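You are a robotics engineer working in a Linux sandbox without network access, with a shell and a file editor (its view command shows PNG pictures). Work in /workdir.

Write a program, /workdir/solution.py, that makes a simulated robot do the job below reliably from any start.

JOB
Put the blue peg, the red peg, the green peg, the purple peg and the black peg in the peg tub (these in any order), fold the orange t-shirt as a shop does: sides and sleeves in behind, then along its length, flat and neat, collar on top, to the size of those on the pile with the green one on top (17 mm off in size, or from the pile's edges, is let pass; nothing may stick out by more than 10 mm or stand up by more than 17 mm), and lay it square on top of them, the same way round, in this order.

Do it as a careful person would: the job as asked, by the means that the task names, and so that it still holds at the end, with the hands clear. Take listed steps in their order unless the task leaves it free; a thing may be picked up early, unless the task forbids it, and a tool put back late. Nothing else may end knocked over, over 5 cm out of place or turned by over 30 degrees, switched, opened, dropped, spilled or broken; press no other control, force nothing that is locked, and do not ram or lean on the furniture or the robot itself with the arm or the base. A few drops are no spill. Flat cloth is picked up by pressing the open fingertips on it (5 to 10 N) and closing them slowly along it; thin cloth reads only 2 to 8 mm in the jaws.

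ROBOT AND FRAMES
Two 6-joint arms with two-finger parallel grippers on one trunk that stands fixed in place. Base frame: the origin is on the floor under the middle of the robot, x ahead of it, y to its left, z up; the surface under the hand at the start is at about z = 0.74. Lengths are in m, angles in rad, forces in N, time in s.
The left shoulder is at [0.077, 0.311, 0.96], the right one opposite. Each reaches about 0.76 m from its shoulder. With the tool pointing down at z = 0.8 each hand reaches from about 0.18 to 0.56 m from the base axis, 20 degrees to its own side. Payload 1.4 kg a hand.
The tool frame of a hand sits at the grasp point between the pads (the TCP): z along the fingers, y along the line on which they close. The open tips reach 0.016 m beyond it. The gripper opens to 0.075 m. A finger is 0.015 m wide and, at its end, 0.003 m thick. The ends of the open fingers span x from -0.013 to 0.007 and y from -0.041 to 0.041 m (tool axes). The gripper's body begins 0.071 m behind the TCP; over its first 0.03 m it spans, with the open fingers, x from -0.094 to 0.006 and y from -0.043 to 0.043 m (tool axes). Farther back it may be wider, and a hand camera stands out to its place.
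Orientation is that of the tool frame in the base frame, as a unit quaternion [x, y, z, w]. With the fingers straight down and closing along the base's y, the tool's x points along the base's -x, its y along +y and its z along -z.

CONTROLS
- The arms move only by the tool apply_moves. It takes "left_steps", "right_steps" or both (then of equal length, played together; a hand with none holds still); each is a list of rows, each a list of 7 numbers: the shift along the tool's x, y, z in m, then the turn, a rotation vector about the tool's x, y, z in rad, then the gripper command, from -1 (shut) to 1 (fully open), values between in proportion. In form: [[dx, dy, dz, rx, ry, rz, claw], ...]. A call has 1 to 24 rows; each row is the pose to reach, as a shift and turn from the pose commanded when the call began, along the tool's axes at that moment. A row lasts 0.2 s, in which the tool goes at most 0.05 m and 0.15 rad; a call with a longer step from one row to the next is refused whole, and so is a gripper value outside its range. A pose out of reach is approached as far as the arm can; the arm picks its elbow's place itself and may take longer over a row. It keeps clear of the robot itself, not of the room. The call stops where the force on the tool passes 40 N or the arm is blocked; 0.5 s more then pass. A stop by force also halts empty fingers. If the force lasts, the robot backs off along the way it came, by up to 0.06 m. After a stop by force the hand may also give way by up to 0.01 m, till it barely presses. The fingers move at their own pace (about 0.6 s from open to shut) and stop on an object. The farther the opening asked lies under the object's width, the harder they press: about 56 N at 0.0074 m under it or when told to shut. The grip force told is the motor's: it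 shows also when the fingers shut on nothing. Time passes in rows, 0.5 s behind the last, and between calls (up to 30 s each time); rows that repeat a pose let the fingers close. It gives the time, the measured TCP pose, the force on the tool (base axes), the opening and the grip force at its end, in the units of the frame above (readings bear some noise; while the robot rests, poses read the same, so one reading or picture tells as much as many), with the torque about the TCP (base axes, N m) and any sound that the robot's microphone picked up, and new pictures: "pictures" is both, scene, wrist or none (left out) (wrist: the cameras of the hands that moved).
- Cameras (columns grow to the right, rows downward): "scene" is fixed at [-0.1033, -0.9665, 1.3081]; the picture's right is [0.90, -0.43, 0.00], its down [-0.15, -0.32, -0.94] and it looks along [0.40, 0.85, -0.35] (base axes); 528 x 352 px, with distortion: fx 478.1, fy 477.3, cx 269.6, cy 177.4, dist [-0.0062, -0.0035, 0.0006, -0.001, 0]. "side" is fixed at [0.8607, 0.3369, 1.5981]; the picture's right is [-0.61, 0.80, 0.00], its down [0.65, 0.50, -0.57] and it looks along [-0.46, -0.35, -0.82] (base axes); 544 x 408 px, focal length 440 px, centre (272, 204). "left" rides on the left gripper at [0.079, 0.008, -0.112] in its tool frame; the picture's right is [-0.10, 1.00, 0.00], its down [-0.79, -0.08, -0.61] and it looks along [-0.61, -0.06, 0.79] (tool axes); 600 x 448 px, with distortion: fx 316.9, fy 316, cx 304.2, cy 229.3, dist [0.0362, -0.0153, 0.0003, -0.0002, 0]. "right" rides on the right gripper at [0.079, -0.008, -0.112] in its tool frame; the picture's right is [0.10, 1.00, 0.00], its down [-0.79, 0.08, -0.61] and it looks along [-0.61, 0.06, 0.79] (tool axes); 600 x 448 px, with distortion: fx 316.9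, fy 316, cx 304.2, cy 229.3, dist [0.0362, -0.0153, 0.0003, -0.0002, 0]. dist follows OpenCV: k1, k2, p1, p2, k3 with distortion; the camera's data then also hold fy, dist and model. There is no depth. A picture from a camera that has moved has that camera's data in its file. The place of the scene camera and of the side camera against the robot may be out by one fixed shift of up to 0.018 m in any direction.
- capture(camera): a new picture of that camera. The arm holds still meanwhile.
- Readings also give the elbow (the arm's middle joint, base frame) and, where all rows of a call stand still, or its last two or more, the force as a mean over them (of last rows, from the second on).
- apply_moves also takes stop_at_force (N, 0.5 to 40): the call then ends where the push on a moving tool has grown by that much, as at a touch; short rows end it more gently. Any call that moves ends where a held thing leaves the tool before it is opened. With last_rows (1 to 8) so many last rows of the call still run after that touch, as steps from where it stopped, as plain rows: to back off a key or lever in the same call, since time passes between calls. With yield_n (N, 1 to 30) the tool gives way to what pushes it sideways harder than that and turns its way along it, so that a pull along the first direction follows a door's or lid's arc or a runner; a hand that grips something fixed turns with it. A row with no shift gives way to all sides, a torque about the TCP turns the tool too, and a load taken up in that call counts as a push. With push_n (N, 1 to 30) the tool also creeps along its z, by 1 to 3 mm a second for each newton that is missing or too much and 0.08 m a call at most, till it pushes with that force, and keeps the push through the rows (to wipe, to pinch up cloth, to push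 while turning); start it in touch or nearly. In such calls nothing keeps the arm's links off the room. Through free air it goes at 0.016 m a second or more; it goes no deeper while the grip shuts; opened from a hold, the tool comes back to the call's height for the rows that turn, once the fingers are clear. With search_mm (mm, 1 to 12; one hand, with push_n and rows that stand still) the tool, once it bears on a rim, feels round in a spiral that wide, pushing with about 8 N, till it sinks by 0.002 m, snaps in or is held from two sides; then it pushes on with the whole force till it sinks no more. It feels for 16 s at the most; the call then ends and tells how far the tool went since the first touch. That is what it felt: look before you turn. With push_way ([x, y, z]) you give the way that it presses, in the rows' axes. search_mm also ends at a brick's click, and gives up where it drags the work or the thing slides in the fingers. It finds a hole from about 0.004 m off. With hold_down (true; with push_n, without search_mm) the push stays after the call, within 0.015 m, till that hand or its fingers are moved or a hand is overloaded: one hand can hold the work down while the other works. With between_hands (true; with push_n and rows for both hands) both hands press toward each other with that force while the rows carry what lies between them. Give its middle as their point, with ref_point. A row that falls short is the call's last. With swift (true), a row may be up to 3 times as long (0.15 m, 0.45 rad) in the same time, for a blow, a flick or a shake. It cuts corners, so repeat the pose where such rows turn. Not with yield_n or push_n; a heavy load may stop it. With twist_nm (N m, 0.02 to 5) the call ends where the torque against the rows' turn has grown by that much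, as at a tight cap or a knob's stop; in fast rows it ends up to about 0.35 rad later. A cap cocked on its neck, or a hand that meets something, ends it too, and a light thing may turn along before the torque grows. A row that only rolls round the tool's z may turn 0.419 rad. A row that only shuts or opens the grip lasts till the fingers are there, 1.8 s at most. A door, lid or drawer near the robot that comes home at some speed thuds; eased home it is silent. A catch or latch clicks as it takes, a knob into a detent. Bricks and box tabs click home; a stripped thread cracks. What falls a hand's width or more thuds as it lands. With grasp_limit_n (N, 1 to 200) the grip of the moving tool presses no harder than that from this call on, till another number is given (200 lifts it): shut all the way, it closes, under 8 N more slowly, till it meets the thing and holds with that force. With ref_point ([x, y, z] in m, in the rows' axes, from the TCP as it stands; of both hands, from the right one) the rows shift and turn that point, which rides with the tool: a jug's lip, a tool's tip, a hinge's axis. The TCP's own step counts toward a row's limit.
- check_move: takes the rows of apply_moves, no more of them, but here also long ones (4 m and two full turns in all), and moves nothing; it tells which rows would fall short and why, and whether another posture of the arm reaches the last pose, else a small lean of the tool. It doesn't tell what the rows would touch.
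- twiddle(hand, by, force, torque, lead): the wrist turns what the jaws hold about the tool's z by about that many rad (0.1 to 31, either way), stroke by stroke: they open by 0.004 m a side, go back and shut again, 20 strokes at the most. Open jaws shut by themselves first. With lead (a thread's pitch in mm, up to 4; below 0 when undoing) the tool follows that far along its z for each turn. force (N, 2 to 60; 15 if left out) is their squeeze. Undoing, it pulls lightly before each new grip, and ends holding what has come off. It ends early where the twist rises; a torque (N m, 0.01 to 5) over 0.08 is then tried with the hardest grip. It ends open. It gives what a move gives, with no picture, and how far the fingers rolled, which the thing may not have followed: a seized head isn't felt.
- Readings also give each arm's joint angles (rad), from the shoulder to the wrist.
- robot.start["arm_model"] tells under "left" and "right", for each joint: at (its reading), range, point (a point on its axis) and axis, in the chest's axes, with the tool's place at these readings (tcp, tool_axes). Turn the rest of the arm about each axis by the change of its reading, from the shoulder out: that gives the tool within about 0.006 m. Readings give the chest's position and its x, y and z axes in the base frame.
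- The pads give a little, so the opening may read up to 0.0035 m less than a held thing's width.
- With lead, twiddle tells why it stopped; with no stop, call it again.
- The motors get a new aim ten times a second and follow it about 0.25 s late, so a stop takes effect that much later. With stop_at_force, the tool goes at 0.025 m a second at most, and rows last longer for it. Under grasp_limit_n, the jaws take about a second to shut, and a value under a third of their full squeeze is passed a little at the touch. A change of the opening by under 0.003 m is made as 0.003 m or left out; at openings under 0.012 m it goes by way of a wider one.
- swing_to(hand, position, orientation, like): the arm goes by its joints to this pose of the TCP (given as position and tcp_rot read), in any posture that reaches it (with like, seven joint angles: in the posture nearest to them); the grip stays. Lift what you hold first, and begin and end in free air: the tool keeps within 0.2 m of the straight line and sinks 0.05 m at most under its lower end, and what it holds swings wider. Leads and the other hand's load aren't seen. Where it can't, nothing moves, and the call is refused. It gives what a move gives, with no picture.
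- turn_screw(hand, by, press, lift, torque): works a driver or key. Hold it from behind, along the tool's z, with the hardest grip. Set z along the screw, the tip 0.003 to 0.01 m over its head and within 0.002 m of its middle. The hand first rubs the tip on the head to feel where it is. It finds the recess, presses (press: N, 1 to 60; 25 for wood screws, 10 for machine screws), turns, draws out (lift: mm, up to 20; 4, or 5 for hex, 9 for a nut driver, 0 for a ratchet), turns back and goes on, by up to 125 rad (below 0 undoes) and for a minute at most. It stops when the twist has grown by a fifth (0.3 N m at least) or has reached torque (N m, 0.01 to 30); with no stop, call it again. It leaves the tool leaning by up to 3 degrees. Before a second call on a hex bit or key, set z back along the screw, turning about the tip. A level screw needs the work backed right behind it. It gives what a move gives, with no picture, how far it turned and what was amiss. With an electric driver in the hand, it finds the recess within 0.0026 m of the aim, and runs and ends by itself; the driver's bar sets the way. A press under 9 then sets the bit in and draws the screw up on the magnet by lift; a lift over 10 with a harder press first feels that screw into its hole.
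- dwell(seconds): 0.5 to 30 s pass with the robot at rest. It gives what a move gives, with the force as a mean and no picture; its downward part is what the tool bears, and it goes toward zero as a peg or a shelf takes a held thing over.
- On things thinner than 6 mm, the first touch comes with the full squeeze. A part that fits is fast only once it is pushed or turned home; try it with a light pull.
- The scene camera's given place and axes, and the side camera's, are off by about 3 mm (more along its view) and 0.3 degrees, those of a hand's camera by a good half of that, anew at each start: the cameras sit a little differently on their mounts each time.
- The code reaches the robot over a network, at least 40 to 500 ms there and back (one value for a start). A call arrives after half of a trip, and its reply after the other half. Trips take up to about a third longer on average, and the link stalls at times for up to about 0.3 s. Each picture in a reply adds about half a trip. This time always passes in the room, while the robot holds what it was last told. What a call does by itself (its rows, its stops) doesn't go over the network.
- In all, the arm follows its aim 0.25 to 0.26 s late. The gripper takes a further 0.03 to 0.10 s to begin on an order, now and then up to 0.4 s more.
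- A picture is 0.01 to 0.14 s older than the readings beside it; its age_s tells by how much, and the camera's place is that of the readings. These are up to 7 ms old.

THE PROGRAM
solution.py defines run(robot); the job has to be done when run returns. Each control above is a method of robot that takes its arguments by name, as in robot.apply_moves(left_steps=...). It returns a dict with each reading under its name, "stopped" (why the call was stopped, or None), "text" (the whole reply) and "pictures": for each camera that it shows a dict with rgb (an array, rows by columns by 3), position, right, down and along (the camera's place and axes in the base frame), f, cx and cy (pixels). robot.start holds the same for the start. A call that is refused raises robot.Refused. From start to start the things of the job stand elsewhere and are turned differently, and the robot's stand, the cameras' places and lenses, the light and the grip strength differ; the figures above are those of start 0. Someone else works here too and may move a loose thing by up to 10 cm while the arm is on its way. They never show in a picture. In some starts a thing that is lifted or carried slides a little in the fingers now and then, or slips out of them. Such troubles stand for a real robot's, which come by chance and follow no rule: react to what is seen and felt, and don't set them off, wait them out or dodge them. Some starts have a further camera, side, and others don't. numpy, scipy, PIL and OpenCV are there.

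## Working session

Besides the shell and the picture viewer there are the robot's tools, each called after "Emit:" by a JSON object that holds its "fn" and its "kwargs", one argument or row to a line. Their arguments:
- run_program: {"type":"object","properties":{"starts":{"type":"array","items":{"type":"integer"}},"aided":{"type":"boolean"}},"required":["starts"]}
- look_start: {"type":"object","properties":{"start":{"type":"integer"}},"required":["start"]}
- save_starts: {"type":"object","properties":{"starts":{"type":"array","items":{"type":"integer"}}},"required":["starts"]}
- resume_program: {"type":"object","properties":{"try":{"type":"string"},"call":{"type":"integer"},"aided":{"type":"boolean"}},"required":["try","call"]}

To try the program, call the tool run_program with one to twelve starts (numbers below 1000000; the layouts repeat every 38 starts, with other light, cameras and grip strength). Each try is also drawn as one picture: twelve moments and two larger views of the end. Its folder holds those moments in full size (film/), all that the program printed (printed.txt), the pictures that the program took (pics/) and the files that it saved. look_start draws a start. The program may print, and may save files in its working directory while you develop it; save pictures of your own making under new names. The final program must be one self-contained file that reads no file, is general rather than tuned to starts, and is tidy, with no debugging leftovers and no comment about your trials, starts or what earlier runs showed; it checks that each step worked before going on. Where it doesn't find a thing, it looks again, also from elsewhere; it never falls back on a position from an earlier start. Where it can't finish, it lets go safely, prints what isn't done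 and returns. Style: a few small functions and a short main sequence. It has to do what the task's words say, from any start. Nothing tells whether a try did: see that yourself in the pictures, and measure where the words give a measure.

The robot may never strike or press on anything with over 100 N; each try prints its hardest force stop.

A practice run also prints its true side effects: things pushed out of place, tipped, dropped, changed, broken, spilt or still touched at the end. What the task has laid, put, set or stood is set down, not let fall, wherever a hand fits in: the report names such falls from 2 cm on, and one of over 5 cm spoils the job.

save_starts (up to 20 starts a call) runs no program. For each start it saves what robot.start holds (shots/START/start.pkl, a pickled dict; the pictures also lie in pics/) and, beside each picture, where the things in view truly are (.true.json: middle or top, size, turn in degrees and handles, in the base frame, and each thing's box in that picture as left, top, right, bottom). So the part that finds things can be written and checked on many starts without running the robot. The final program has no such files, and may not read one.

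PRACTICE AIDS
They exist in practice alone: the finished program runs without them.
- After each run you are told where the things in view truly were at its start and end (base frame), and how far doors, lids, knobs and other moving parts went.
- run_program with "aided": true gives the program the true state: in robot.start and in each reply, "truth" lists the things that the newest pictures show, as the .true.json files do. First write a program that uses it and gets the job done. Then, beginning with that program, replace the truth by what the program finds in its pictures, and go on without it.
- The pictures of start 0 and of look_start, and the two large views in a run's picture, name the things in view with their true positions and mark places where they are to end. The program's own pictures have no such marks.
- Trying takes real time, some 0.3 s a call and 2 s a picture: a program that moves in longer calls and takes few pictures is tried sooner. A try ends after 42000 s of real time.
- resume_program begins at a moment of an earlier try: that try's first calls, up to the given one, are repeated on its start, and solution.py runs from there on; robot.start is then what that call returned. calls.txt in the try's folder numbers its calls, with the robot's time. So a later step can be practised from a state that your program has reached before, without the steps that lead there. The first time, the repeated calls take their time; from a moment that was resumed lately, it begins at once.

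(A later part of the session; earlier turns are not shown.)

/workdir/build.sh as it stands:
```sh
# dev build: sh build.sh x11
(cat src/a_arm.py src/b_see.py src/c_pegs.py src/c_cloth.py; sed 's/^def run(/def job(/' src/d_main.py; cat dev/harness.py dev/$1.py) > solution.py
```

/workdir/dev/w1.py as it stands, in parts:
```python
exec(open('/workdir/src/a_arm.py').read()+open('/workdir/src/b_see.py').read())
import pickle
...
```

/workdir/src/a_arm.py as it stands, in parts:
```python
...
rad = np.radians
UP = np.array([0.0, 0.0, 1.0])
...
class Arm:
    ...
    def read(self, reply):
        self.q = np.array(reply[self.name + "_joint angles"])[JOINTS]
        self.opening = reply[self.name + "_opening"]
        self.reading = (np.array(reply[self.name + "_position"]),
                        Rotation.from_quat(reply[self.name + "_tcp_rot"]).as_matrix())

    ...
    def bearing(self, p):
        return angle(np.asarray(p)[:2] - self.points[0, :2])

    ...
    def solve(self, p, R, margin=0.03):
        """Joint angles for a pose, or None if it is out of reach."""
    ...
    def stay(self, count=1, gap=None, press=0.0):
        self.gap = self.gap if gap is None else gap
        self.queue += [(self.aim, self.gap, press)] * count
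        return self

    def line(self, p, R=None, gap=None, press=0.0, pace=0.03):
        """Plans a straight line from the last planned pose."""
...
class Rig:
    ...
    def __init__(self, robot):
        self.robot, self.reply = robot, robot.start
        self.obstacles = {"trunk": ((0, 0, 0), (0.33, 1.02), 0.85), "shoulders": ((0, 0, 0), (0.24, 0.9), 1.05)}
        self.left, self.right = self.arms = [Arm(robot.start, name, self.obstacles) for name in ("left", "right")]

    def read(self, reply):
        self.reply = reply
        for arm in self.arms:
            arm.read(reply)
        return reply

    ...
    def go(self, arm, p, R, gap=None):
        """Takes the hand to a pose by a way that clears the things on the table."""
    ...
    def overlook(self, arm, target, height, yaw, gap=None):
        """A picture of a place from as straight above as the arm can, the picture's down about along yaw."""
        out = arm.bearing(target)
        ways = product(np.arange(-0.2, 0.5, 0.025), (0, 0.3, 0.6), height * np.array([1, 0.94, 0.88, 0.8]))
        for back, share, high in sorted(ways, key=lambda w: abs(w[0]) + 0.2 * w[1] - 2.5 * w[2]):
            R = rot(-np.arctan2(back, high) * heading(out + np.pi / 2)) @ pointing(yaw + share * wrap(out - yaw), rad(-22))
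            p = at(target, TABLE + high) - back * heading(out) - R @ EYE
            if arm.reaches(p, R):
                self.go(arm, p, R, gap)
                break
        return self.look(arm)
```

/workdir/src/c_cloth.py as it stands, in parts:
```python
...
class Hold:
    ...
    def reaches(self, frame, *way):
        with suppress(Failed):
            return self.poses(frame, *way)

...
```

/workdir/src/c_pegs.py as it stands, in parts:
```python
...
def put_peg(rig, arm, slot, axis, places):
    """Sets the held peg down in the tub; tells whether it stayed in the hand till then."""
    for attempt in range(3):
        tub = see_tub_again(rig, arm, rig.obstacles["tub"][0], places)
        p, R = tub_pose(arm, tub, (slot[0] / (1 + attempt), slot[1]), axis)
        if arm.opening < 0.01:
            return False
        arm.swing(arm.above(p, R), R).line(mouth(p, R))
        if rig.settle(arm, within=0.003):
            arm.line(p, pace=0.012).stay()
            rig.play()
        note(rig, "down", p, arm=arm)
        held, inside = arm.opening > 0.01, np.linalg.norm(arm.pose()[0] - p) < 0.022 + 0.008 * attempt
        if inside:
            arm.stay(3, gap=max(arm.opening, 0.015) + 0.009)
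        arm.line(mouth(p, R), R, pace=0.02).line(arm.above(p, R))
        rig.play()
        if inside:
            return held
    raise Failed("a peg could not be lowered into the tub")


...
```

```bash
cd /workdir; sed -n 1,330p src/c_cloth.py
```

```text
# ---------------------------------------------------------------- handling cloth

PACKET = np.array([0.229, 0.189])
PILE_TOP = TABLE + 0.042
NARROW = 0.016                                  # with this opening the fingers hide little of a picture
BESIDE = 0.007                                  # how far beside an edge the outer fingertip is set down
THIN, THICK = 0.034, 0.042                      # openings for pinching an edge of the shirt, and the fold across it


def retry(step, times=3):
    """Repeats a step that fails."""
    for _ in range(times - 1):
        try:
            return step()
        except Failed as e:
            note(None, "RETRY", e)
    return step()


def stance(arm, p, yaw, side=0, tilt=0, least=-25):
    """The hand's orientation nearest to a wanted one (in degrees) with which it reaches a place and the air above it."""
    options = [(abs(t - tilt - 1) + 2 * abs(turn) + 1.5 * abs(lean), t, turn, lean)
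               for t, turn, lean in product(range(least, 56, 5), (0, -12, 12, -25, 25), (0, -10, 10, -20, 20, -35, 35))]
    for _, t, turn, lean in sorted(options):
        R = pointing(yaw + rad(turn), rad(t), rad(side + lean))
        if arm.reaches(p, R) and arm.reaches(p + 0.02 * UP - 0.02 * R[:, 2], R):
            return R
    raise Failed(f"the place {np.round(p[:2], 2)} is out of the {arm.name} arm's reach")


def hover(rig, arm, p, R, z):
    """The shirt's outline, taken to lie at the height z, from just above a place that the hand is going to touch."""
    p = p + 0.03 * UP - 0.03 * R[:, 2]
    if box_distance(p[None], *rig.obstacles["tub"])[0] < 0.07:
        p[2] = RIM + 0.018
    rig.go(arm, p, R, OPEN)
    pic = rig.look(arm)
    return pic.ground(pic.cloth, z)


def touch(rig, hands, gap, press, rise):
    """Sets the open fingertips of one hand or both down from a small height and presses them on."""
    for arm, (p, R) in hands.items():
        if np.linalg.norm(arm.goal()[0] - p) > 0.12:
            rig.go(arm, p + (rise + 0.015) * UP - 0.02 * R[:, 2], R, gap)
    for arm, (p, R) in hands.items():
        arm.line(p + rise * UP, R, gap, pace=0.02)
    rig.settle(*hands)
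    for arm, (p, R) in hands.items():
        arm.line(p, R, pace=0.008).stay(press=press)
    rig.play()
    for arm in hands:
        note(rig, "touch", arm=arm, snap=len(hands) > 1)


def holding(arms, least=0.0008):
    return all(least < arm.opening < 0.015 for arm in arms)


def let_go(rig, arms, onward, gap=0.02, sweep=0.025):
    """Opens the fingers and strokes what they held flat."""
    for arm in arms:
        p = arm.goal()[0]
        arm.line(p + 0.004 * onward, gap=gap).line(p + 0.008 * onward).line(p + sweep * onward + 0.006 * UP, pace=0.01)
        arm.line(p + (sweep + 0.005) * onward + 0.04 * UP)
    rig.play()


def put_down(rig):
    """Lowers whatever the hands still hold, and opens them."""
    for arm in rig.arms:
        p = arm.goal()[0]
        if arm.gap == 0 and arm.opening > 0.0008:
            tops = [box[2] for box in rig.obstacles.values() if box[2] < TRAVEL and box_distance(at(p, 0)[None], *box)[0] < 0.03]
            with suppress(Failed):
                arm.line(at(p, max([TABLE, *tops]) + 0.02), pace=0.015)
    rig.play()
    for arm in rig.arms:
        if arm.gap == 0:
            arm.stay(3, gap=0.04)
    rig.play()


def pinch(rig, hands, inward, gap, rise, least):
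    """Pinches edges up: one fingertip goes down beside the edge and closes on the other, which holds the cloth.
    Gives how much farther in than meant each hand came down."""
    across = {arm: at(R[:, 1], 0) * np.sign(R[:, 1] @ inward) for arm, (_, R) in hands.items()}
    inner = {arm: edge + (gap - BESIDE) * across[arm] for arm, (edge, _) in hands.items()}
    touch(rig, {arm: (inner[arm] - gap / 2 * across[arm], hands[arm][1]) for arm in hands}, gap, 4.3, rise)
    deeper = {arm: (arm.pose()[0] - arm.goal()[0]) @ inward for arm in hands}
    for i, width in enumerate([*np.linspace(gap, 0.013, int((gap - 0.013) / 0.007) + 2)[1:], 0, 0, 0]):
        for arm in hands:
            arm.step(inner[arm] - max(width / 2, 0.002) * across[arm], hands[arm][1], width, 4.3 - 0.4 * (i % 2))
    done = rig.play()
    for arm in hands:
        note(rig, "shut", arm=arm, snap=len(hands) > 1)
    if not (done and holding(hands, least)):
        let_go(rig, hands, -inward * done)
        raise Failed("the shirt could not be pinched")
    return deeper


def drag(rig, start, end, spot, z, press):
    """Presses the open fingertips on a spot of a thing and slides that from one pose to another; gives the pose aimed at."""
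    arm, turn, options = rig.right, end[2] - start[2], []
    first, last = placed(start, spot, z), placed(end, spot, z)

    def tilts(p, yaw):
        return [t for t in rad(sorted(range(-25, 56, 5), key=abs))
                if arm.reaches(p, pointing(yaw, t)) and arm.reaches(p + 0.03 * UP, pointing(yaw, t))]

    for off in rad(np.arange(-60, 61, 12)):
        yaw = (arm.bearing(first) + arm.bearing(last) - turn) / 2 + off
        options += [(abs(a) + abs(b) + 0.1 * abs(off), yaw, a, b) for a, b in product(tilts(first, yaw)[:1], tilts(last, yaw + turn)[:1])]
    if abs(turn) > 1 and min(options, default=[1])[0] > 0.6:
        return drag(rig, start, np.r_[end[:2], start[2] + turn / 3], spot, z, press)
    if not options:
        raise Failed(f"the way from {np.round(start[:2], 2)} to {np.round(end[:2], 2)} is out of reach")
    _, yaw, a, b = min(options)
    touch(rig, {arm: (first, pointing(yaw, a))}, OPEN, press, 0.016 if z < TABLE + 0.01 else 0.03)
    target = arm.pose()[0] + last - first
    for s in np.linspace(0, 1, int(max(np.linalg.norm(last - first) / 0.012, abs(turn) / 0.08)) + 2)[1:]:
        arm.step(placed(start + s * (end - start), spot, z), pointing(yaw + 1.025 * s * turn, a + s * (b - a)), press=press)
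    arm.stay(press=0.9 * press)
    done = rig.play()
    for _ in range(3):
        note(rig, "dragged", target - arm.pose()[0], arm=arm)
        short = at(target - arm.pose()[0], 0)
        if not done or np.linalg.norm(short) < 0.02:
            break
        arm.line(arm.goal()[0] + short, press=press, pace=0.008)
        done = rig.play()
    here = at(arm.pose()[0], z)
    arm.line(here).line(here + 0.03 * UP)
    rig.play()
    return end


class Hold:
    """Both hands pinch the end of the folded shirt that lies away from its collar."""

    def __init__(self, rig, pose, outline, gap, offsets=None):
        """With the hands' known offsets the grips are set square to the shirt; without, they follow its edge."""
        self.rig, self.offsets = rig, {}
        end, ahead, hands, grips = np.percentile(outline[:, 0], 3), heading(pose[2]), {}, {}

        def grip(points, side):
            v = max(edge_at(points, end + 0.05, side) - 0.022, 0.058)
            return median(points[(np.abs(side * points[:, 1] - v) < 0.012) & (np.abs(points[:, 0] - end) < 0.04), 0]), side * v

        self.tilt = 25 if grip(outline, 1)[1] - grip(outline, -1)[1] > 0.132 else 30
        for arm in (rig.right, rig.left):
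            side = self.side(arm, pose)
            u, v = grip(outline, side)
            p = placed(pose, (u, v), TABLE + 0.005)
            R = self.facing(arm, p + 0.012 * ahead, pose, 4)
            seen = placed(pose, grip(local(pose, hover(rig, arm, p + 0.012 * ahead + 0.006 * UP, R, p[2])), side), p[2])
            note(rig, "grip", arm.name, np.array([u, v]), "offset", seen - p)
            if np.linalg.norm(seen - p) > 0.04:
                raise Failed("the shirt has moved")
            grips[arm], self.offsets[arm], hands[arm] = (u, side * v), seen - p, (seen, R)
        if offsets:
            along = {arm: (p - offsets[arm]) @ ahead for arm, (p, _) in hands.items()}
            hands = {arm: (p + (np.mean([*along.values()]) - along[arm]) * ahead, R) for arm, (p, R) in hands.items()}
            grips = {arm: (np.mean([u for u, _ in grips.values()]), v) for arm, (_, v) in grips.items()}
        deeper = pinch(rig, hands, ahead, gap, 0.024, 0.002)
        self.grips = {arm: (u + gap - BESIDE + deeper[arm], v) for arm, (u, v) in grips.items()}
        self.u = np.mean([u for u, _ in self.grips.values()])
        note(rig, "deeper", np.array([*deeper.values()]))

    @staticmethod
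    def side(arm, frame):
        return arm.side * np.sign(np.cos(frame[2]))

    def facing(self, arm, p, frame, lean):
        """The hand points to the shirt's middle line, leaning out of the other hand's way."""
        side = self.side(arm, frame)
        return stance(arm, p, frame[2] - side * np.pi / 2, side * lean, self.tilt, self.tilt)

    def poses(self, frame, u, z, slope):
        """The hands' poses at a place along a frame and a height, with the cloth hanging from them at a slope in degrees."""
        cos, sin = heading(rad(slope))[:2]
        places = {arm: placed(frame, (u + (depth - self.u) * cos, self.side(arm, frame) * v), z - (depth - self.u) * sin) + self.offsets[arm]
                  for arm, (depth, v) in self.grips.items()}
        return {arm: (p, self.facing(arm, p, frame, 5 + 17 * cos)) for arm, p in places.items()}

    def reaches(self, frame, *way):
        with suppress(Failed):
            return self.poses(frame, *way)

    def carry(self, frame, *ways, again=True):
        """Takes the hands through some (place along a frame, height, slope)."""
        for way in ways:
            ends = self.poses(frame, *way)
            count = int(max(np.linalg.norm(p - arm.goal()[0]) for arm, (p, _) in ends.items()) / 0.016) + 1
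            for arm, (p, R) in ends.items():
                p0, R0 = arm.goal()
                for s in np.arange(1, count + 1) / count:
                    arm.step(p0 + s * (p - p0), blend(R0, R, s))
        done = self.rig.play()
        for arm in self.grips:
            note(self.rig, "carried", done, arm=arm, snap=True)
        if not holding(self.grips):
            raise Failed("the shirt slipped out of a hand")
        if not done and again:
            self.carry(frame, ways[-1], again=False)

    def lift(self, frame, *way):
        """Lifts the end a little; if it slips, puts it back."""
        low = {arm: arm.goal() for arm in self.grips}
        try:
            self.carry(frame, way)
        except Failed:
            for arm, (p, R) in low.items():
                arm.line(p + 0.005 * UP, R, pace=0.015)
            let_go(self.rig, self.grips, -heading(frame[2]))
            raise


# ---------------------------------------------------------------- folding the shirt

ALONG, LINES = (0.02, 0.34), (0.087, 0.088)     # the side folds: distances from the hem, and from the middle line
RIM_POINTS = np.vstack([np.linspace(a, b, int(np.linalg.norm(b - a) / 0.005) + 2) for a, b in zip(OUTLINE, np.roll(OUTLINE, -1, 0))])


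def see_shirt(rig, shirt, known):
    """The shirt's pose, found by a known part of its outline, and its whole outline in that frame."""
    rig.park(rig.left)
    for _ in range(3):
        pics = [rig.overlook(rig.right, placed(shirt, (0.22, 0.11 * side)), 0.39, -side * rad(75), NARROW) for side in (1, -1)]
        points = merged(*(pic.ground(pic.cloth, TABLE + 0.004) for pic in pics), shirt)
        before, shirt = shirt, align(known, points, shirt)
        note(rig, "shirt", shirt, shirt - before, pics=pics)
        if np.linalg.norm(shirt[:2] - before[:2]) < 0.04:
            break
    return shirt, local(shirt, points)


def bring_near(rig, shirt, outline, edge, too_far):
    """Slides the shirt, as far as there is room, till it is within easy reach; gives its new pose, or None if it stays."""
    rim = placed(shirt, outline[::15])
    hem = min(rim[:, 0])

    def room(shift):
        return min(box_distance(rim + shift, *rig.obstacles[name]).min() for name in ("pile", "tub"))

    def cost(shift):
        overhang = max(min(edge + 0.01, hem), 0.25) - hem - shift[0]
        return (max(too_far(shift), 0) + 0.2 * np.linalg.norm(shift) + 0.015 * shift.any()
                + 3 * max(overhang, 0) + 3 * max(least - room(shift), 0))

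    least = min(0.04, room(0))
    shift = min((np.array([x, y, 0]) / 100 for x, y in product(range(-12, 10), range(-14, 21))), key=cost)
    note(rig, "slide", shift, "edge", edge, "room", room(0), room(shift), "far", too_far(0 * shift), too_far(shift))
    if not shift.any():
        return None
    right, left = edge_at(outline, 0.13, -1), edge_at(outline, 0.13, 1)
    way = local((0, 0, shirt[2]), shift / np.linalg.norm(shift))
    lead = min(0.15, ((left + right) / 2 - 0.06) / (abs(way[1]) + 1e-6))
    return drag(rig, shirt, shirt + shift, (0.23, 0.4 * (left - right)) + lead * way, CLOTH, 3.0)


def fold_corner(rig, shirt, side, guess, corner, lines, least):
    """Pinches the outline near a guess and lays it over the fold line, as the given corner of the open shirt or as it lies."""
    arm, inward = rig.right, -side * heading(shirt[2] + np.pi / 2)
    outward, within, along, lands, slack = ((135, 0.04, 0.02, 0.02, 0.01) if guess[0] < 0.07 else
                                            (76, 0.035 if corner is None else 0.07, -0.003, -0.011, 0.006))
    guess = placed(shirt, np.multiply(guess, [1, side]), CLOTH)
    points = hover(rig, arm, guess, stance(arm, guess + 0.015 * inward, shirt[2], -4 * side), CLOTH)
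    points = points[np.linalg.norm(points - guess, axis=1) < within]
    if len(points) < 10:
        raise Failed("a corner of the shirt is not where it should be")
    seen = points[np.argsort(points @ heading(shirt[2] + side * rad(outward)))[-3:]].mean(0)
    corner = local(shirt, seen) * [1, side] if corner is None else corner
    line = np.interp(corner[0], ALONG, lines)
    note(rig, "corner", side, corner, "line", line, "off", local(shirt, seen) - local(shirt, guess))
    place = at(seen, TABLE + 0.002) + along * heading(shirt[2])
    R0 = stance(arm, place + 0.012 * inward, shirt[2], -4 * side)
    pinch(rig, {arm: (place, R0)}, inward, THIN, 0.016, least)
    start, flap = arm.goal()[0], max(corner[1] + BESIDE - THIN - line, 0.015)
    floor = np.clip(arm.pose()[0][2] - 0.003, TABLE, TABLE + 0.012)
    end = placed(shirt, (corner[0] + lands, side * (line - flap + slack)), floor + (0.02 if side > 0 and flap > 0.1 else 0.012))
    R1 = stance(arm, end, shirt[2], 15 * side)
    for a in np.linspace(0, np.pi, int(np.linalg.norm(end - start) / 0.015) + 2)[1:]:
        share = 0.3 * (1 - np.cos(a)) + 0.4 * a / np.pi
        arm.line(start + share * (end - start) + 0.7 * flap * np.sin(a) * UP, blend(R0, R1, share))
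    if not rig.play() and holding([arm]):
        arm.line(end, R1, pace=0.015)
        rig.play()
    note(rig, "laid", arm=arm)
    let_go(rig, [arm], inward)


def sticking_out(outline, side, lines):
    """What is left to fold on one side, as (where it lies, which corner of the open shirt it is, if known)."""
    points = outline * [1, side]
    out = points[points[:, 1] > np.interp(points[:, 0], ALONG, lines) + 0.03]
    sleeve = out[out[:, 0] > 0.2]
    if len(out) < 15:
        return []
    if (np.linalg.norm(out - HALF[0], axis=1) < 0.015).any() and (sleeve[:, 1] > 0.22).any():
        return [(HALF[0], HALF[0]), ((0.295, 0.245), HALF[3])]
    tip = sleeve[sleeve[:, 1].argmax()] if len(sleeve) > 15 else out[(out @ [-0.4, 1]).argmax()]
    return [(tip, HALF[0] if tip[0] < 0.07 else HALF[3] if tip[1] > 0.2 else None)]


def fold_side(rig, shirt, outline, side, edge):
    """Folds one side and its sleeve in, then whatever still sticks out; the second side makes up the width."""
    lines, sleeves = np.array(LINES), [(0.32, 0.25), (0.32, 0.25 * side)]
    known = RIM_POINTS[RIM_POINTS[:, 1] > -0.04] if side < 0 else outline[outline[:, 1] < 0.06]
    moved = bring_near(rig, shirt, outline, edge, lambda shift: max(rig.right.span(p + shift) for p in placed(shirt, sleeves)) - 0.63)
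    if moved is not None:
        shirt, outline = see_shirt(rig, moved, known)
    if side > 0:
        off = np.array([edge_at(outline, 0.07, -1), edge_at(outline, 0.31, -1)]) - lines + [0, 0.003]
        lines -= np.clip(0.65 * off, -0.015, 0.012)
        note(rig, "right edge off", off)
    for attempt in range(7):
        jobs = sticking_out(outline, side, lines)
        if not jobs:
            return shirt, outline
        try:
            for job in jobs:
                fold_corner(rig, shirt, side, *job, lines, 0.0015 if attempt < 2 else 0.0008)
        except Failed as e:
            note(rig, "RETRY", e)
        shirt, outline = see_shirt(rig, shirt, known)
    raise Failed("a side of the shirt would not stay folded in")
```

```bash
cd /workdir; sed -n 331,700p src/c_cloth.py
```

```text
def centred(shirt, outline):
    """The frame along the middle of the shirt with its sides folded, and the outline in it."""
    stations = np.array([0.04, 0.13, 0.22, 0.31, 0.39])
    right, left = (np.array([edge_at(outline, u, side) for u in stations]) for side in (-1, 1))
    slope, middle = np.polyfit(stations, (left - right) / 2, 1)
    note(None, "strip", right, left, "length", np.percentile(outline[:, 0], [3, 99.5]))
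    return np.r_[placed(shirt, (0, middle))[:2], shirt[2] + slope], local((0, middle, slope), outline)


def fold_length(rig, strip, outline, edge):
    """Lifts the hem with both hands, which draws the shirt nearer, and lays it on the shoulders; gives the packet's rough pose."""
    fold = max(edge + 0.04, 0.27)
    moved = bring_near(rig, strip, outline, edge, lambda shift: rig.left.span((fold + 0.17, strip[1] + shift[1] + 0.07)) - 0.58)

    def take():
        pose, rim = centred(*see_shirt(rig, strip if moved is None else moved, outline))
        hold = Hold(rig, pose, rim, THIN)
        hold.lift(pose, hold.u + 0.015, TABLE + 0.07, 60)
        return pose, rim, hold

    strip, outline, hold = retry(take)
    back = hold.u + fold - 0.04 - strip[0]
    hold.carry(strip, (back, TABLE + 0.27, 85))
    hold.carry(strip, (back + 0.015, TABLE + 0.19, 95), (back + 0.08, TABLE + 0.168, 115), (back + 0.14, TABLE + 0.12, 140))
    pic = rig.look(rig.right)
    guess = np.r_[placed(strip, (fold - 0.21 - strip[0], -0.008))[:2], strip[2]]
    points = pic.ground(pic.cloth, TABLE + 0.004) - hold.offsets[rig.right]
    collar = outline[(outline[:, 0] > 0.41) & (np.abs(outline[:, 1]) < 0.07)]
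    base = align(collar, points[local(guess, points)[:, 0] > 0.36], guess, 0.013)
    note(rig, "base", local(guess, placed(base, (0.4, 0))) - (0.4, 0), base[2] - guess[2], pics=[pic])
    end = 0.445 - hold.u
    hold.carry(np.r_[placed(base, (0, 0.009))[:2], base[2]], (end - 0.02, TABLE + 0.055, 165), (end, TABLE + 0.025, 180))
    rig.settle(*rig.arms, within=0.004)
    let_go(rig, rig.arms, heading(base[2]))
    return np.r_[placed(base, (0.34, 0))[:2], base[2]]


def fold_shirt(rig, shirt):
    """Folds the sides in and the hem up; gives the folded shirt's pose and the table's near edge."""
    find_pile(rig, placed(shirt, [(0.17, -0.42), (0.17, -0.55), (0.0, -0.45), (0.33, -0.45)]))
    shirt, outline = see_shirt(rig, shirt, RIM_POINTS)
    edge = table_edge(rig.overlook(rig.right, shirt, 0.35, rad(-80)), shirt)
    for side in (-1, 1):
        shirt, outline = fold_side(rig, shirt, outline, side, edge)
    save(rig, "strip", shirt=shirt, outline=outline, edge=edge)
    packet, size, _ = see_packet(rig, fold_length(rig, shirt, outline, edge), TABLE)
    if np.abs(size - PACKET).max() > 0.04:
        raise Failed(f"the folded shirt measures {np.round(size, 3)} m")
    return packet, edge


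# ---------------------------------------------------------------- onto the pile

AROUND = np.array([[0, 0.2, 0], [0, -0.2, 0], [0.15, 0, 0]])


def find_pile(rig, places):
    """The pose of the pile's top shirt, from straight above it."""
    def see(pic):
        patch = max(pic.blobs("green", 1500), key=len, default=None)
        if patch is not None and see_pile(pic) is None:
            pic = rig.overlook(rig.right, pic.ground(patch, PILE_TOP).mean(0), 0.4, -np.pi / 2, NARROW)
        return see_pile(pic)

    rig.obstacles.pop("pile", None)
    pile = search(rig, rig.right, "pile with the green t-shirt", see, places)
    again = see_pile(rig.overlook(rig.right, pile, 0.4, pile[2] - np.pi / 2, NARROW))
    pile = pile if again is None else again
    rig.obstacles["pile"] = pile, PACKET, PILE_TOP
    note(rig, "pile", pile, truth="green")
    return pile


def see_packet(rig, guess, z):
    """Pose (middle, heading to the collar), size and outline of the folded shirt that lies on the height z."""
    def see(pic):
        patches = [(pic, pixels) for pixels in pic.blobs("orange", 4000) if len(pixels) > 100]
        return min(patches, key=lambda patch: np.linalg.norm(local(guess, pic.ground(patch[1], z).mean(0))), default=None)

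    rig.park(rig.left)
    for _ in range(3):
        pic = rig.overlook(rig.right, guess, 0.355 + z - TABLE, wrap(guess[2], np.pi) + (np.pi / 2 if z == TABLE else -np.pi / 2), NARROW)
        pic, pixels = see(pic) or search(rig, rig.right, "folded shirt", see, guess + AROUND)
        box = fit_box(pic, pixels[::2], z + np.array([0.004, 0.016]))
        points = pic.ground(pixels, z + 0.012)
        before, (guess, size) = guess, frame_round(points, guess[2] + wrap(box[0][2] - guess[2], np.pi / 2))
        note(rig, "packet", guess, size, "fit", box[1], box[2], pics=[pic], truth="orange")
        if np.linalg.norm(guess[:2] - before[:2]) < 0.025:
            break
    return guess, size, local(guess, points)


def move_to(rig, see, pose, goal, z, press):
    """Slides a folded thing, with the fingertips pressed on it at the height z, till it is seen near a goal."""
    for attempt in range(4):
        way, turn = local(goal, pose), abs(pose[2] - goal[2])
        if np.linalg.norm(way) < 0.02 + 0.004 * attempt and turn < 0.2 + 0.03 * attempt:
            return pose
        lead = 0.04 * (z > TABLE + 0.03 and np.linalg.norm(way) > 0.1)
        pose = see(drag(rig, pose, goal, -lead * way / np.linalg.norm(way), z, press))
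    if np.linalg.norm(pose[:2] - goal[:2]) > 0.04 or abs(pose[2] - goal[2]) > rad(22):
        raise Failed(f"a folded shirt could not be slid to {np.round(goal[:2], 2)}")
    return pose


BENDS = np.c_[[-5.5, -3.5, -2, -1, 0, 1, 2, 3.5, 5.5]]      # curvatures along which a push can steer the pile
STRIDES = 0.012 * np.arange(45)
SIDES = np.array([1, -1j])[:, None, None]       # which way its near and its left side are pushed; the plane is taken as complex
SPOTS = -SIDES * (PACKET[:, None, None] / 2 + 0.013j * BENDS)        # where they are pushed for each bend


def arcs(arm, place, yaw, edge, spare):
    """Where pushes take the pile, by side, bend and stride: its places (NaN if out of reach) and headings."""
    yaw = np.asarray(yaw)[..., None, None, None] + BENDS * STRIDES * np.abs(SIDES)
    ahead = SIDES * np.exp(1j * yaw)
    place = np.asarray(place)[..., None, None, None] + STRIDES[1] * (np.cumsum(ahead, -1) - ahead)
    spot = place + SPOTS * np.exp(1j * yaw)
    out = spot - complex(*arm.points[0, :2])
    fits = np.abs(out) + spare < 0.515 + 0.155 * np.maximum(np.cos(np.angle(out / ahead)), -0.3)
    fits &= (spot.real - spare > edge + 0.04) & (((spot - 0.06 * ahead).real - spare > 0.265) | (spot.imag + spare < -0.62))
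    return np.where(np.logical_and.accumulate(fits, -1) | (STRIDES == 0), place, np.nan), yaw


def steer(arm, pile, home, edge):
    """The first of the two pushes that take the pile nearest to its home: its way, its spot and the pile's poses."""
    def miss(place, yaw):
        return np.hypot(np.abs(place - complex(*home[:2])), 0.1 * (yaw - home[2]))

    places, yaws = arcs(arm, complex(*pile[:2]), pile[2], edge, 0)
    effort = (0.01 + 0.1 * SIDES.real + 0.005 * BENDS ** 2) * STRIDES
    cost = miss(*arcs(arm, places, yaws, edge, 0.035)) + 1.5 * effort + 0.004 * (STRIDES > 0)
    cost = np.nan_to_num(cost, nan=9).min((3, 4, 5)) + effort + (STRIDES < 0.02)
    side, bend, last = np.unravel_index(cost.argmin(), cost.shape)
    path = np.c_[places[side, bend].real, places[side, bend].imag, yaws[side, bend]][:min(last + 1, 9)]
    if cost.min() < miss(complex(*pile[:2]), pile[2]):
        return SIDES[side, 0, 0], SPOTS[side, bend, 0], path
    return None


def push(rig, way, spot, path, clearance):
    """Feels for the table beside the pile and pushes the pile's side just above it with the shut fingertips,
    as far along a path as the hand gets; gives the pose aimed at, and whether the hand ran freely."""
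    arm = rig.right
    rig.obstacles.pop("pile", None)

    def poses(turn, tilt, spin):
        middle = spot + 0.009j * way * np.sign(turn)
        stops = [(path[0], middle - 0.032 * way), *((pose, middle - 0.003 * way) for pose in path)]
        hands = [(placed(pose, (c.real, c.imag), TABLE + 0.003), pointing(pose[2] + np.angle(way) + turn, tilt, 0, spin)) for pose, c in stops]
        return list(takewhile(lambda hand: arm.reaches(*hand), hands))

    hands = max((poses(*rad(hand)) for hand in product((0, 15, -15, 30, -30), (38, 45, 30), (90, -90))), key=len)
    note(rig, "push", np.angle(way), np.array([spot.real, spot.imag]), path[0], "to", path[max(len(hands) - 2, 0)], "of", len(path), len(hands) - 1)
    if len(hands) < 3:
        return path[0], True
    touch(rig, {arm: hands[0]}, 0.0, 2.5, 0.018)
    height, rise = np.clip(arm.pose()[0][2], TABLE - 0.006, TABLE + 0.014) + clearance, 0.0
    arm.line(at(hands[0][0], height + 0.01)).line(at(hands[0][0] + hands[1][0], 2 * height) / 2, pace=0.008)
    rig.settle(arm, within=0.004)
    for i, (p, R) in enumerate(hands[1:]):
        arm.line(at(p, height + rise), R, pace=0.015)
        if i % 2 == 0 or i == len(hands) - 2:
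            free = rig.play()
            if not free:
                break
            note(rig, "leg", rise, arm=arm)
            rise = np.clip(rise + 0.6 * (height - arm.pose()[0][2]), -0.012, 0.012)
    note(rig, "pushed", arm=arm, snap=True)
    arm.line(at(arm.pose()[0], height + 0.012) - 0.02 * heading(path[i, 2] + np.angle(way)))
    rig.play()
    return path[i], free


def push_back(rig, see, pile, home, edge):
    """Pushes the pile back to where it lay; gives its pose."""
    clearance = 0.006
    for attempt in range(12):
        note(rig, "home", local(pile, home), np.degrees(pile[2] - home[2]))
        there = np.linalg.norm(pile[:2] - home[:2]) < 0.015 + 0.0015 * attempt and abs(pile[2] - home[2]) < 0.3
        plan = None if there else steer(rig.right, pile, home, edge)
        if plan is None:
            break
        aim, free = push(rig, *plan, clearance)
        clearance += 0.002 * (not free)
        pile = see(aim)
    return pile


def work_places(rig, edge):
    """Poses side by side for the folded shirt, turned round, and for the pile, in which both hands reach them."""
    def cost(p):
        room = box_distance(at(p, TABLE)[None], *rig.obstacles["tub"])[0]
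        return p[0] - p[1] + 5 * max(0.16 - room, 0) + 5 * max(rig.right.span(p) - 0.46, 0)

    x, y = min(np.array(list(product(max(edge + 0.1, 0.335) + np.arange(0, 0.06, 0.01), np.arange(-0.2, 0.01, 0.01)))), key=cost)
    return np.array([x, y, np.pi]), np.array([max(edge + 0.105, 0.385), y - 0.228, 0.05])


def pile_offsets(rig, pile):
    """How far each hand has to go from where it reckons, to put its corner of the shirt on the pile's corner."""
    offsets = {}
    for arm in rig.arms:
        p = placed(pile, (-0.09, arm.side * 0.07), PILE_TOP + 0.035)
        rig.go(arm, p, stance(arm, p, pile[2] - arm.side * np.pi / 2, arm.side * 15, 25, 25), OPEN)
        pic = rig.look(arm)
        points = local(pile, pic.ground(max(pic.blobs("green", 1500), key=len, default=[]), TABLE + 0.03))
        u = median(points[(np.abs(arm.side * points[:, 1] - 0.06) < 0.015) & (points[:, 0] < -0.07), 0])
        offsets[arm] = np.array([u + 0.108, arm.side * (edge_at(points, -0.06, arm.side) - 0.09)])
        note(rig, "probe", arm.name, offsets[arm])
        if np.linalg.norm(offsets[arm]) > 0.04:
            raise Failed("the pile has moved")
    common = np.mean([u for u, _ in offsets.values()])
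    return {arm: placed((0, 0, pile[2]), (0.5 * u + 0.35 * common - 0.0007 * arm.side - 0.005, v + 0.003 * arm.side), 0)
            for arm, (u, v) in offsets.items()}


def lay_on_pile(rig, packet, pile, offsets):
    """Lifts the folded shirt by its fold and lays it on the pile, collar end first."""
    def take():
        pose, size, outline = see_packet(rig, packet, TABLE)
        hold = Hold(rig, pose, outline, THICK, offsets)
        hold.lift(pose, hold.u + 0.003, TABLE + 0.05, 30)
        return pose, size[0] / 2, hold

    packet, half, hold = retry(take)
    hang = half - hold.u + 0.005
    top = PILE_TOP + hang + 0.03
    hold.carry(packet, (-0.02, top, 90))
    hold.offsets = offsets
    far = next((u for u in half + np.arange(0.04, -0.2, -0.02) if hold.reaches(pile, u, top, 80)), 0)
    note(rig, "far", far - half)
    hold.carry(pile, (far, top, 80), (far - 0.01, top - 0.055, 75))
    hold.carry(pile, (half - 0.07, PILE_TOP + 0.6 * hang, 50), (hold.u + 0.03, PILE_TOP + 0.05, 20))
    hold.offsets[rig.left] += 0.006 * UP        # the left arm sags at this reach
    hold.carry(pile, (hold.u, PILE_TOP + 0.022, 0))
    rig.settle(*rig.arms)
    note(rig, "down", arm=rig.left)
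    note(rig, "down", arm=rig.right)
    let_go(rig, rig.arms, -heading(pile[2]), 0.025, 0.04)


def stack(rig, packet, edge):
    """Brings the pile within reach of both hands, lays the folded shirt over onto it, and pushes it back."""
    turned, near = work_places(rig, edge)
    packet = move_to(rig, lambda guess: see_packet(rig, guess, TABLE)[0], packet, turned, TABLE + 0.015, 5.5)
    home = pile = find_pile(rig, [rig.obstacles["pile"][0]])

    def see(guess):
        return see_packet(rig, guess, PILE_TOP)[0] if covered else find_pile(rig, [guess, home])

    covered = False
    try:
        pile = move_to(rig, see, pile, near, PILE_TOP - 0.003, 6.5)
        try:
            offsets = pile_offsets(rig, pile)
        except Failed:
            rig.park(rig.left)
            pile = move_to(rig, see, see(pile), near, PILE_TOP - 0.003, 6.5)
            offsets = pile_offsets(rig, pile)
        save(rig, "near", packet=packet, pile=pile, home=home)
        lay_on_pile(rig, packet, pile, offsets)
        covered = True
        packet, size, outline = see_packet(rig, pile, PILE_TOP)
        note(rig, "LAID", local(pile, packet), np.degrees(packet[2] - pile[2]), size)
        save(rig, "laid", packet=packet, pile=pile, home=home)
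        note_side(rig, pile)
    finally:
        put_down(rig)
        rig.park(rig.left)
        end = push_back(rig, see, pile if covered else see(pile), home, edge)
    edges = np.abs(np.percentile(local(pile, placed(packet, outline)), [1, 99], axis=0)) - PACKET / 2
    if max(np.abs(edges).max(), np.abs(size - PACKET).max()) > 0.017:
        raise Failed(f"the shirt measures {np.round(size, 3)} m and lies up to {np.abs(edges).max():.3f} m off the pile's edges")
    if np.linalg.norm(end[:2] - home[:2]) > 0.05 or abs(end[2] - home[2]) > rad(30):
        raise Failed("the pile is not back in its place")
```

```bash
cd /workdir; python3 - <<'E'
import re
def sub(f, a, b, n=1):
    s=open(f).read(); assert s.count(a)==n, (f,a,s.count(a)); open(f,'w').write(s.replace(a,b))
A,B,P,C='src/a_arm.py','src/b_see.py','src/c_pegs.py','src/c_cloth.py'
sub(A,'((0, 0, 0), (0.33, 1.02), 0.85)','((0, 0, 0), (0.35, 1.04), 0.865)')
sub(A,'''        """A picture of a place from as straight above as the arm can, the picture's down about along yaw."""
        out = arm.bearing(target)
''','''        """A picture of a place from as straight above as the arm can, the picture's down about along yaw.
        With a thing in the hand the elbow stays well bent, where its reading can be trusted."""
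        out, bent = arm.bearing(target), rad(55) * (arm.gap == 0 and gap is None)
''')
sub(A,'''            if arm.reaches(p, R):
                self.go(arm, p, R, gap)''','''            if arm.reaches(p, R) and arm.solve(p, R)[2] > bent:
                self.go(arm, p, R, gap)''')
sub(P,'arm.line(p, pace=0.012).stay()\n','arm.line(p, pace=0.012).stay(2, press=2.5)\n')
sub(P,'''            arm.stay(3, gap=max(arm.opening, 0.015) + 0.009)
''','''            arm.stay(4, gap=max(arm.opening, 0.015) + 0.014).line(p + 0.012 * UP, gap=arm.gap + 0.006)
''')
sub(C,'min(edge + 0.01, hem), 0.25)','min(edge + 0.01, hem), 0.265)')
sub(C,'- 0.0007 * arm.side - 0.005, v + 0.003 * arm.side)','- 0.0007 * arm.side - 0.002, v + 0.003 * arm.side)')
E
grep -n "def \|^[a-z]" dev/fake.py | head -60; cat dev/fk.sh; cat dev/y3.py | head -60
```

```text
2:import sys, pickle, json, glob, os, numpy as np
3:from scipy.spatial.transform import Rotation
4:src=open('/workdir/solution.py').read(); G={}; exec(compile(src,'solution.py','exec'),G); cv2=G['cv2']
5:class Fake:
7:    def __init__(s,n):
17:    def apply_moves(s,**kw):
40:    def check_move(s,**kw): return dict(text='')
42:    def pressed(s,a,b,Ra,Rb):
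44:        def move(p): p[:2]=b[:2]+(G['rot']([0,0,da])@np.r_[p[:2]-a[:2],0])[:2]; p[2]+=da
54:    def released(s,tip):
60:    def capture(s,camera):
64:        def poly(pts,col):
82:init=G['Rig'].__init__
83:def hook(self,robot): init(self,robot); G['RIG']=self
86:for n in map(int,sys.argv[1:]):
python3 dev/fake.py "$@" >/dev/null; for n in "$@"; do echo $n $(tail -n 2 /tmp/fake_start$n/dev.txt | cut -c1-130 | tr '\n' ' '); done
# truth of the laid shirt in the true pile's frame, after the lay and at the end
exec(open('/workdir/dev/v.py').read())
A=[]
for d in sorted(sum((glob.glob('/workdir/runs/'+g) for g in sys.argv[1].split(',')),[])):
    r=Run(d.split('/')[-1])
    if not r.lines('LAID') or r.name in sys.argv[2:]: continue
    c,l=r.lines('LAID')[0]; row=[]
    for k in (c,len(r.log)):
        o=r.truth(k,'orange'); g=r.truth(k,'green t'); cr=r.truth(k,'cream')
        pose=np.r_[g['centre'][:2],rad(g['yaw']+90)]; C=local(pose,o['corners'])*1e3
        row+=[*(local(pose,o['centre'])*1e3),C[:,0].min()+114.5,C[:,0].max()-114.5,C[:,1].min()+94.5,C[:,1].max()-94.5,local(pose,o['neck'])[0]*1e3,local(pose,o['neck'])[1]*1e3,(o['top_z']-0.782)*1e3,*(local(pose,cr['centre'])*1e3)]
    A.append(row); print(r.name.ljust(8),' '.join('%4.0f'%x for x in row[:11]),' |',' '.join('%4.0f'%x for x in row[11:]))
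A=np.array(A); print('mean    ',' '.join('%4.0f'%x for x in A.mean(0)[:11]),' |',' '.join('%4.0f'%x for x in A.mean(0)[11:])); print('sd      ',' '.join('%4.0f'%x for x in A.std(0)))
print(o); print(g)
```

```bash
cd /workdir; python3 dev/y3.py '021*,022*' 2>&1 | cut -c1-170 | head -34; diff old/021/c_cloth.py old/022/c_cloth.py | grep -n "offsets\|0.009" 
```

```text
022_190   -13   -3   -1  -11    4   -5  112   -0   35    2    9  |  -14   -3   -2  -11    4   -6  112   -1   35   -1   -2
022_195    -4    7    5  -11   11   18  102   13   32    0    4  |   -3    8    5  -12   12   12  103   14   32   -1    1
022_199   -20    3   -1  -27    7   -3   95    2   39    0    5  |  -20    3   -1  -27    6   -3   95    1   39    3    9
022_201   -11   -8    5  -15   -9  -11  109  -13   33   -1    1  |  -12   -8    5  -15   -9  -11  110  -14   32   -0    1
022_204    -4  -11   11   -8  -12  -22  107  -29   31   -1    3  |   -4  -11   12   -9  -11  -22  108  -28   31    2    7
022_209    -9    1    9  -20    3   13  105   -3   34    1    6  |   -9    1    8  -19    3   15  105   -2   33    2    9
022_216   -32    3   -4  -42    2   -6   70  -21   38    2    6  |  -32    2   -3  -41    1   -5   70  -23   38    0   -4
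022_218    -9   -3    5  -11  -16   -8  108  -21   34    1    9  |   -8   -3    6  -10  -15   -8  109  -20   34   -1    2
022_222    -9    4    9  -12   10    9  104   25   44    1    5  |   -8    3    9  -13    4    9  105   25   43    0    4
022_224   -15   -2    5  -22   -4  -11   95  -10   33   -2    3  |  -15   -1    6  -23   -2  -11   95   -9   33   -1    3
022_227    -8   11    6    1   22    8  113   15   30    2    8  |   -8   11    5    1   22    9  113   17   30   -3    6
mean      -12    0    5  -16    2   -1  102   -4   35    0    5  |  -12    0    5  -16    1   -2  102   -4   35    0    3
sd          8    6    4   11   11   12   12   16    4    1    2    8    6    5   11   10   11   12   16    4    2    4
{'name': 'orange t-shirt', 'centre': [0.464, -0.646, 0.795], 'corners': [[0.552, -0.758, 0.796], [0.593, -0.598, 0.779], [0.396, -0.543, 0.8], [0.343, -0.687, 0.796]], 't
{'name': 'folded green t-shirt', 'centre': [0.467, -0.659, 0.771], 'size': [0.189, 0.229, 0.021], 'yaw': -112.0, 'tilt': 0, 'foot_top_z': [0.761, 0.782]}diff: old/021/c_cloth.py: No such file or directory
```

```bash
cd /workdir; cat dev/fake.py
```

```text
"""Kinematic stand-in for the robot, to catch slips in the code before a real try."""
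import sys, pickle, json, glob, os, numpy as np
from scipy.spatial.transform import Rotation
src=open('/workdir/solution.py').read(); G={}; exec(compile(src,'solution.py','exec'),G); cv2=G['cv2']
class Fake:
    class Refused(Exception): pass
    def __init__(s,n):
        s.start=pickle.load(open(f'/workdir/shots/{n%38}/start.pkl','rb')); T={}
        for f in glob.glob(f'/workdir/shots/{n%38}/pics/*.true.json'):
            for t in json.load(open(f))['things']: T[t['name']]=t
        H=pickle.load(open('/workdir/dev/homes.pkl','rb'))
        if n%38 in H: T['folded green t-shirt']=H[n%38]
        s.T=T; c=np.array(T['orange t-shirt']['own_corners'])[:,:2]; v=(c[1]-c[0])+(c[2]-c[3]); s.sh=np.r_[(c[0]+c[1])/2,G['angle'](v)-np.pi/2]
        s.edge=min(s.sh[0]-0.03,0.29); s.pile=np.r_[s.sh[:2]+[0.18,-0.43],0.1] if 'folded green t-shirt' not in T else np.r_[T['folded green t-shirt']['centre'][:2],np.radians(T['folded green t-shirt']['yaw']+90)]; s.shape=G['RIM_POINTS'][::3].copy(); s.holds=0; s.shut=False; s.peg=None
        s.arms={h:G['Arm'](s.start,h,{}) for h in('left','right')}; s.r={k:v for k,v in s.start.items() if k!='pictures'}; s.r['text']=''; s.r['stopped']=None
        s.loc={h:G['Picture'](s.start['pictures'][h],s.arms[h]).mount for h in s.arms}; s.hand={h:np.load(f'/workdir/dev/hand_{h}.npy') for h in s.arms}
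    def apply_moves(s,**kw):
        for h,a in s.arms.items():
            rows=kw.get(h+'_steps')
            if rows is None: continue
            assert 1<=len(rows)<=24; p0,R0=a.command; last=np.zeros(3),np.eye(3)
            for r in rows:
                d,R=np.array(r[:3]),G['rot'](r[3:6]); assert np.linalg.norm(d-last[0])<=0.05 and np.linalg.norm(G['rotvec'](last[1].T@R))<=0.15 and -1<=r[6]<=1; last=d,R
                p,R=p0+R0@d,R0@R; old=a.goal()[0]; q=a.solve(p+R@G['TIP'],R,-0.05); a.aim=a.aim if q is None else q; tip=a.goal()[0]
                if q is None: print('miss',h,p)
                if h=='right':
                    if (r[6]==1 or s.holds>5) and s.old is not None: s.pressed(old,tip,s.old,R)
                    s.old=R
                    if s.shut and r[6]>-1: s.released(tip)
                    s.shut=r[6]==-1
                    if s.holds==4 and s.shut and tip[2]>0.97 and not hasattr(s,'slid'): s.slid=1; s.sh[0]=tip[0]-0.027-0.18; s.shape[:,0]=np.maximum(s.shape[:,0],0.22)
                else:
                    if r[6]==-1 and not s.peg and tip[2]<0.77 and s.holds<4: s.peg=min([n for n in s.T if 'tub' not in n and 'peg' in n],key=lambda n:np.linalg.norm(np.array(s.T[n]['centre'])-tip)); s.T.pop(s.peg)
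                    if r[6]>-1: s.peg=None
            a.command=p,R; q=np.zeros(7); a.q=a.aim; q[G['JOINTS']]=a.aim-(G['RIG'].__dict__[h].trail*G['DEAD_BAND']+G['RIG'].__dict__[h].bias)
            s.r.update({h+'_joint angles':list(q),h+'_position':list(p),h+'_tcp_rot':list(Rotation.from_matrix(R).as_quat()),h+'_opening':max(0.021 if h=='left' and s.holds<4 else 0.004,(r[6]+1)*0.0375)}); n=len(rows)
            a.q=q[G['JOINTS']]
        s.r['t']+=0.2*n+0.8
        return dict(s.r)
    def check_move(s,**kw): return dict(text='')
    old=None
    def pressed(s,a,b,Ra,Rb):
        da=G['wrap'](G['angle'](Rb[:,1])-G['angle'](Ra[:,1])) if s.holds>=5 else 0
        def move(p): p[:2]=b[:2]+(G['rot']([0,0,da])@np.r_[p[:2]-a[:2],0])[:2]; p[2]+=da
        z=max(a[2],b[2])
        if s.holds>5:
            la,lb=G['local'](s.pile,a),G['local'](s.pile,b); f=lambda l:(np.abs(l)-[0.1145,0.0945]).max()
            if z<0.762 and f(lb)<0.006 and f(lb)<f(la): move(s.pile); move(s.sh)
        elif (np.abs(G['local'](s.pile,a))<[0.11,0.09]).all():
            if z<(0.808 if s.holds>5 else 0.79):
                move(s.pile)
                if s.holds>5: move(s.sh)
        elif z<(0.762 if s.holds==5 else 0.748): move(s.sh)
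    def released(s,tip):
        s.holds+=1
        if s.holds==2: s.shape[:,1]=np.maximum(s.shape[:,1],-0.093)
        if s.holds==4: s.shape[:,1]=np.minimum(s.shape[:,1],0.093)
        if s.holds==5: s.shape[:,0]=np.maximum(s.shape[:,0],0.225)
        if s.holds>=6: s.sh=np.r_[G['placed'](s.pile,(-0.339,0))[:2],s.pile[2]]
    def capture(s,camera):
        d=dict(s.start['pictures'][camera]); a=s.arms[camera]; tip,R=a.chain(a.q)[:2]; c,C=tip+R@s.loc[camera][0],R@s.loc[camera][1]
        d.update(position=c,right=C[:,0],down=C[:,1],along=C[:,2]); pic=G['Picture'](d,a)
        im=np.zeros((448,600,3),np.uint8); im[:]=(110,100,90)
        def poly(pts,col):
            L=(pts-c)@C
            if L[:,2].max()<0.03: return
            pts=np.vstack([np.linspace(p,q,30 if len(pts)<9 else 2) for p,q in zip(pts,np.roll(pts,-1,0))]); L=(pts-c)@C; L=L[L[:,2]>0.02]; f=L[:,:2]/L[:,2:]; r2=np.minimum((f**2).sum(1,keepdims=True),2)
            uv=f*(1+pic.dist[0]*r2+pic.dist[1]*r2**2)*pic.K.diagonal()[:2]+pic.K[:2,2]
            cv2.fillPoly(im,[np.int32(np.clip(uv,-9000,9000)*8)],col,cv2.LINE_AA,3)
        B=np.array([[-.5,-.5],[.5,-.5],[.5,.5],[-.5,.5]]); pl=G['placed']
        poly(pl((s.edge+0.4,-0.2,0),B*[0.8,1.6]),(210,205,195)); poly(pl(s.pile,B*[0.22,0.18],0.772),(80,150,90)); poly(pl(s.pile,B*[0.04,0.05]-[0.04,0],0.78),(220,190,80))
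        poly(pl(s.sh,s.shape,0.742 if s.holds<6 else 0.79),(200,100,40))
        for n,t in s.T.items():
            if 'tub' in n:
                for z in np.linspace(0.74,0.8,12): poly(pl((*t.get('top',t.get('centre'))[:2],np.radians(t['yaw'])),B*0.122,z),(190,165,20))
            elif 'peg' in n:
                for z in (0.741,0.748,0.755): poly(pl((*t['centre'][:2],np.radians(t['yaw'])),B*[0.076,0.024],z),dict(blue=(30,70,170),red=(170,30,35),green=(20,120,60),purple=(110,50,150),black=(30,30,30))[n.split()[0]])
        if s.r[camera+'_opening']<0.03: cv2.fillPoly(im,[np.int32([[270,205],[330,205],[440,380],[460,447],[140,447],[160,380]])],(20,20,20))
        else: im[s.hand[camera]&(np.arange(448)>170)[:,None]&(np.abs(np.arange(600)-300)<270)]=20
        d['rgb']=im
        return {'pictures':{camera:d},'stopped':None}
init=G['Rig'].__init__
def hook(self,robot): init(self,robot); G['RIG']=self
G['Rig'].__init__=hook
P0=dict(G.get('P',{}))
for n in map(int,sys.argv[1:]):
    G.get('P',{}).update(P0)
    d=f'/tmp/fake_start{n}'; os.system(f'rm -rf {d}; mkdir -p {d}'); os.chdir(d); f=Fake(n); G['run'](f); print(n,'t',round(f.r['t']))
```

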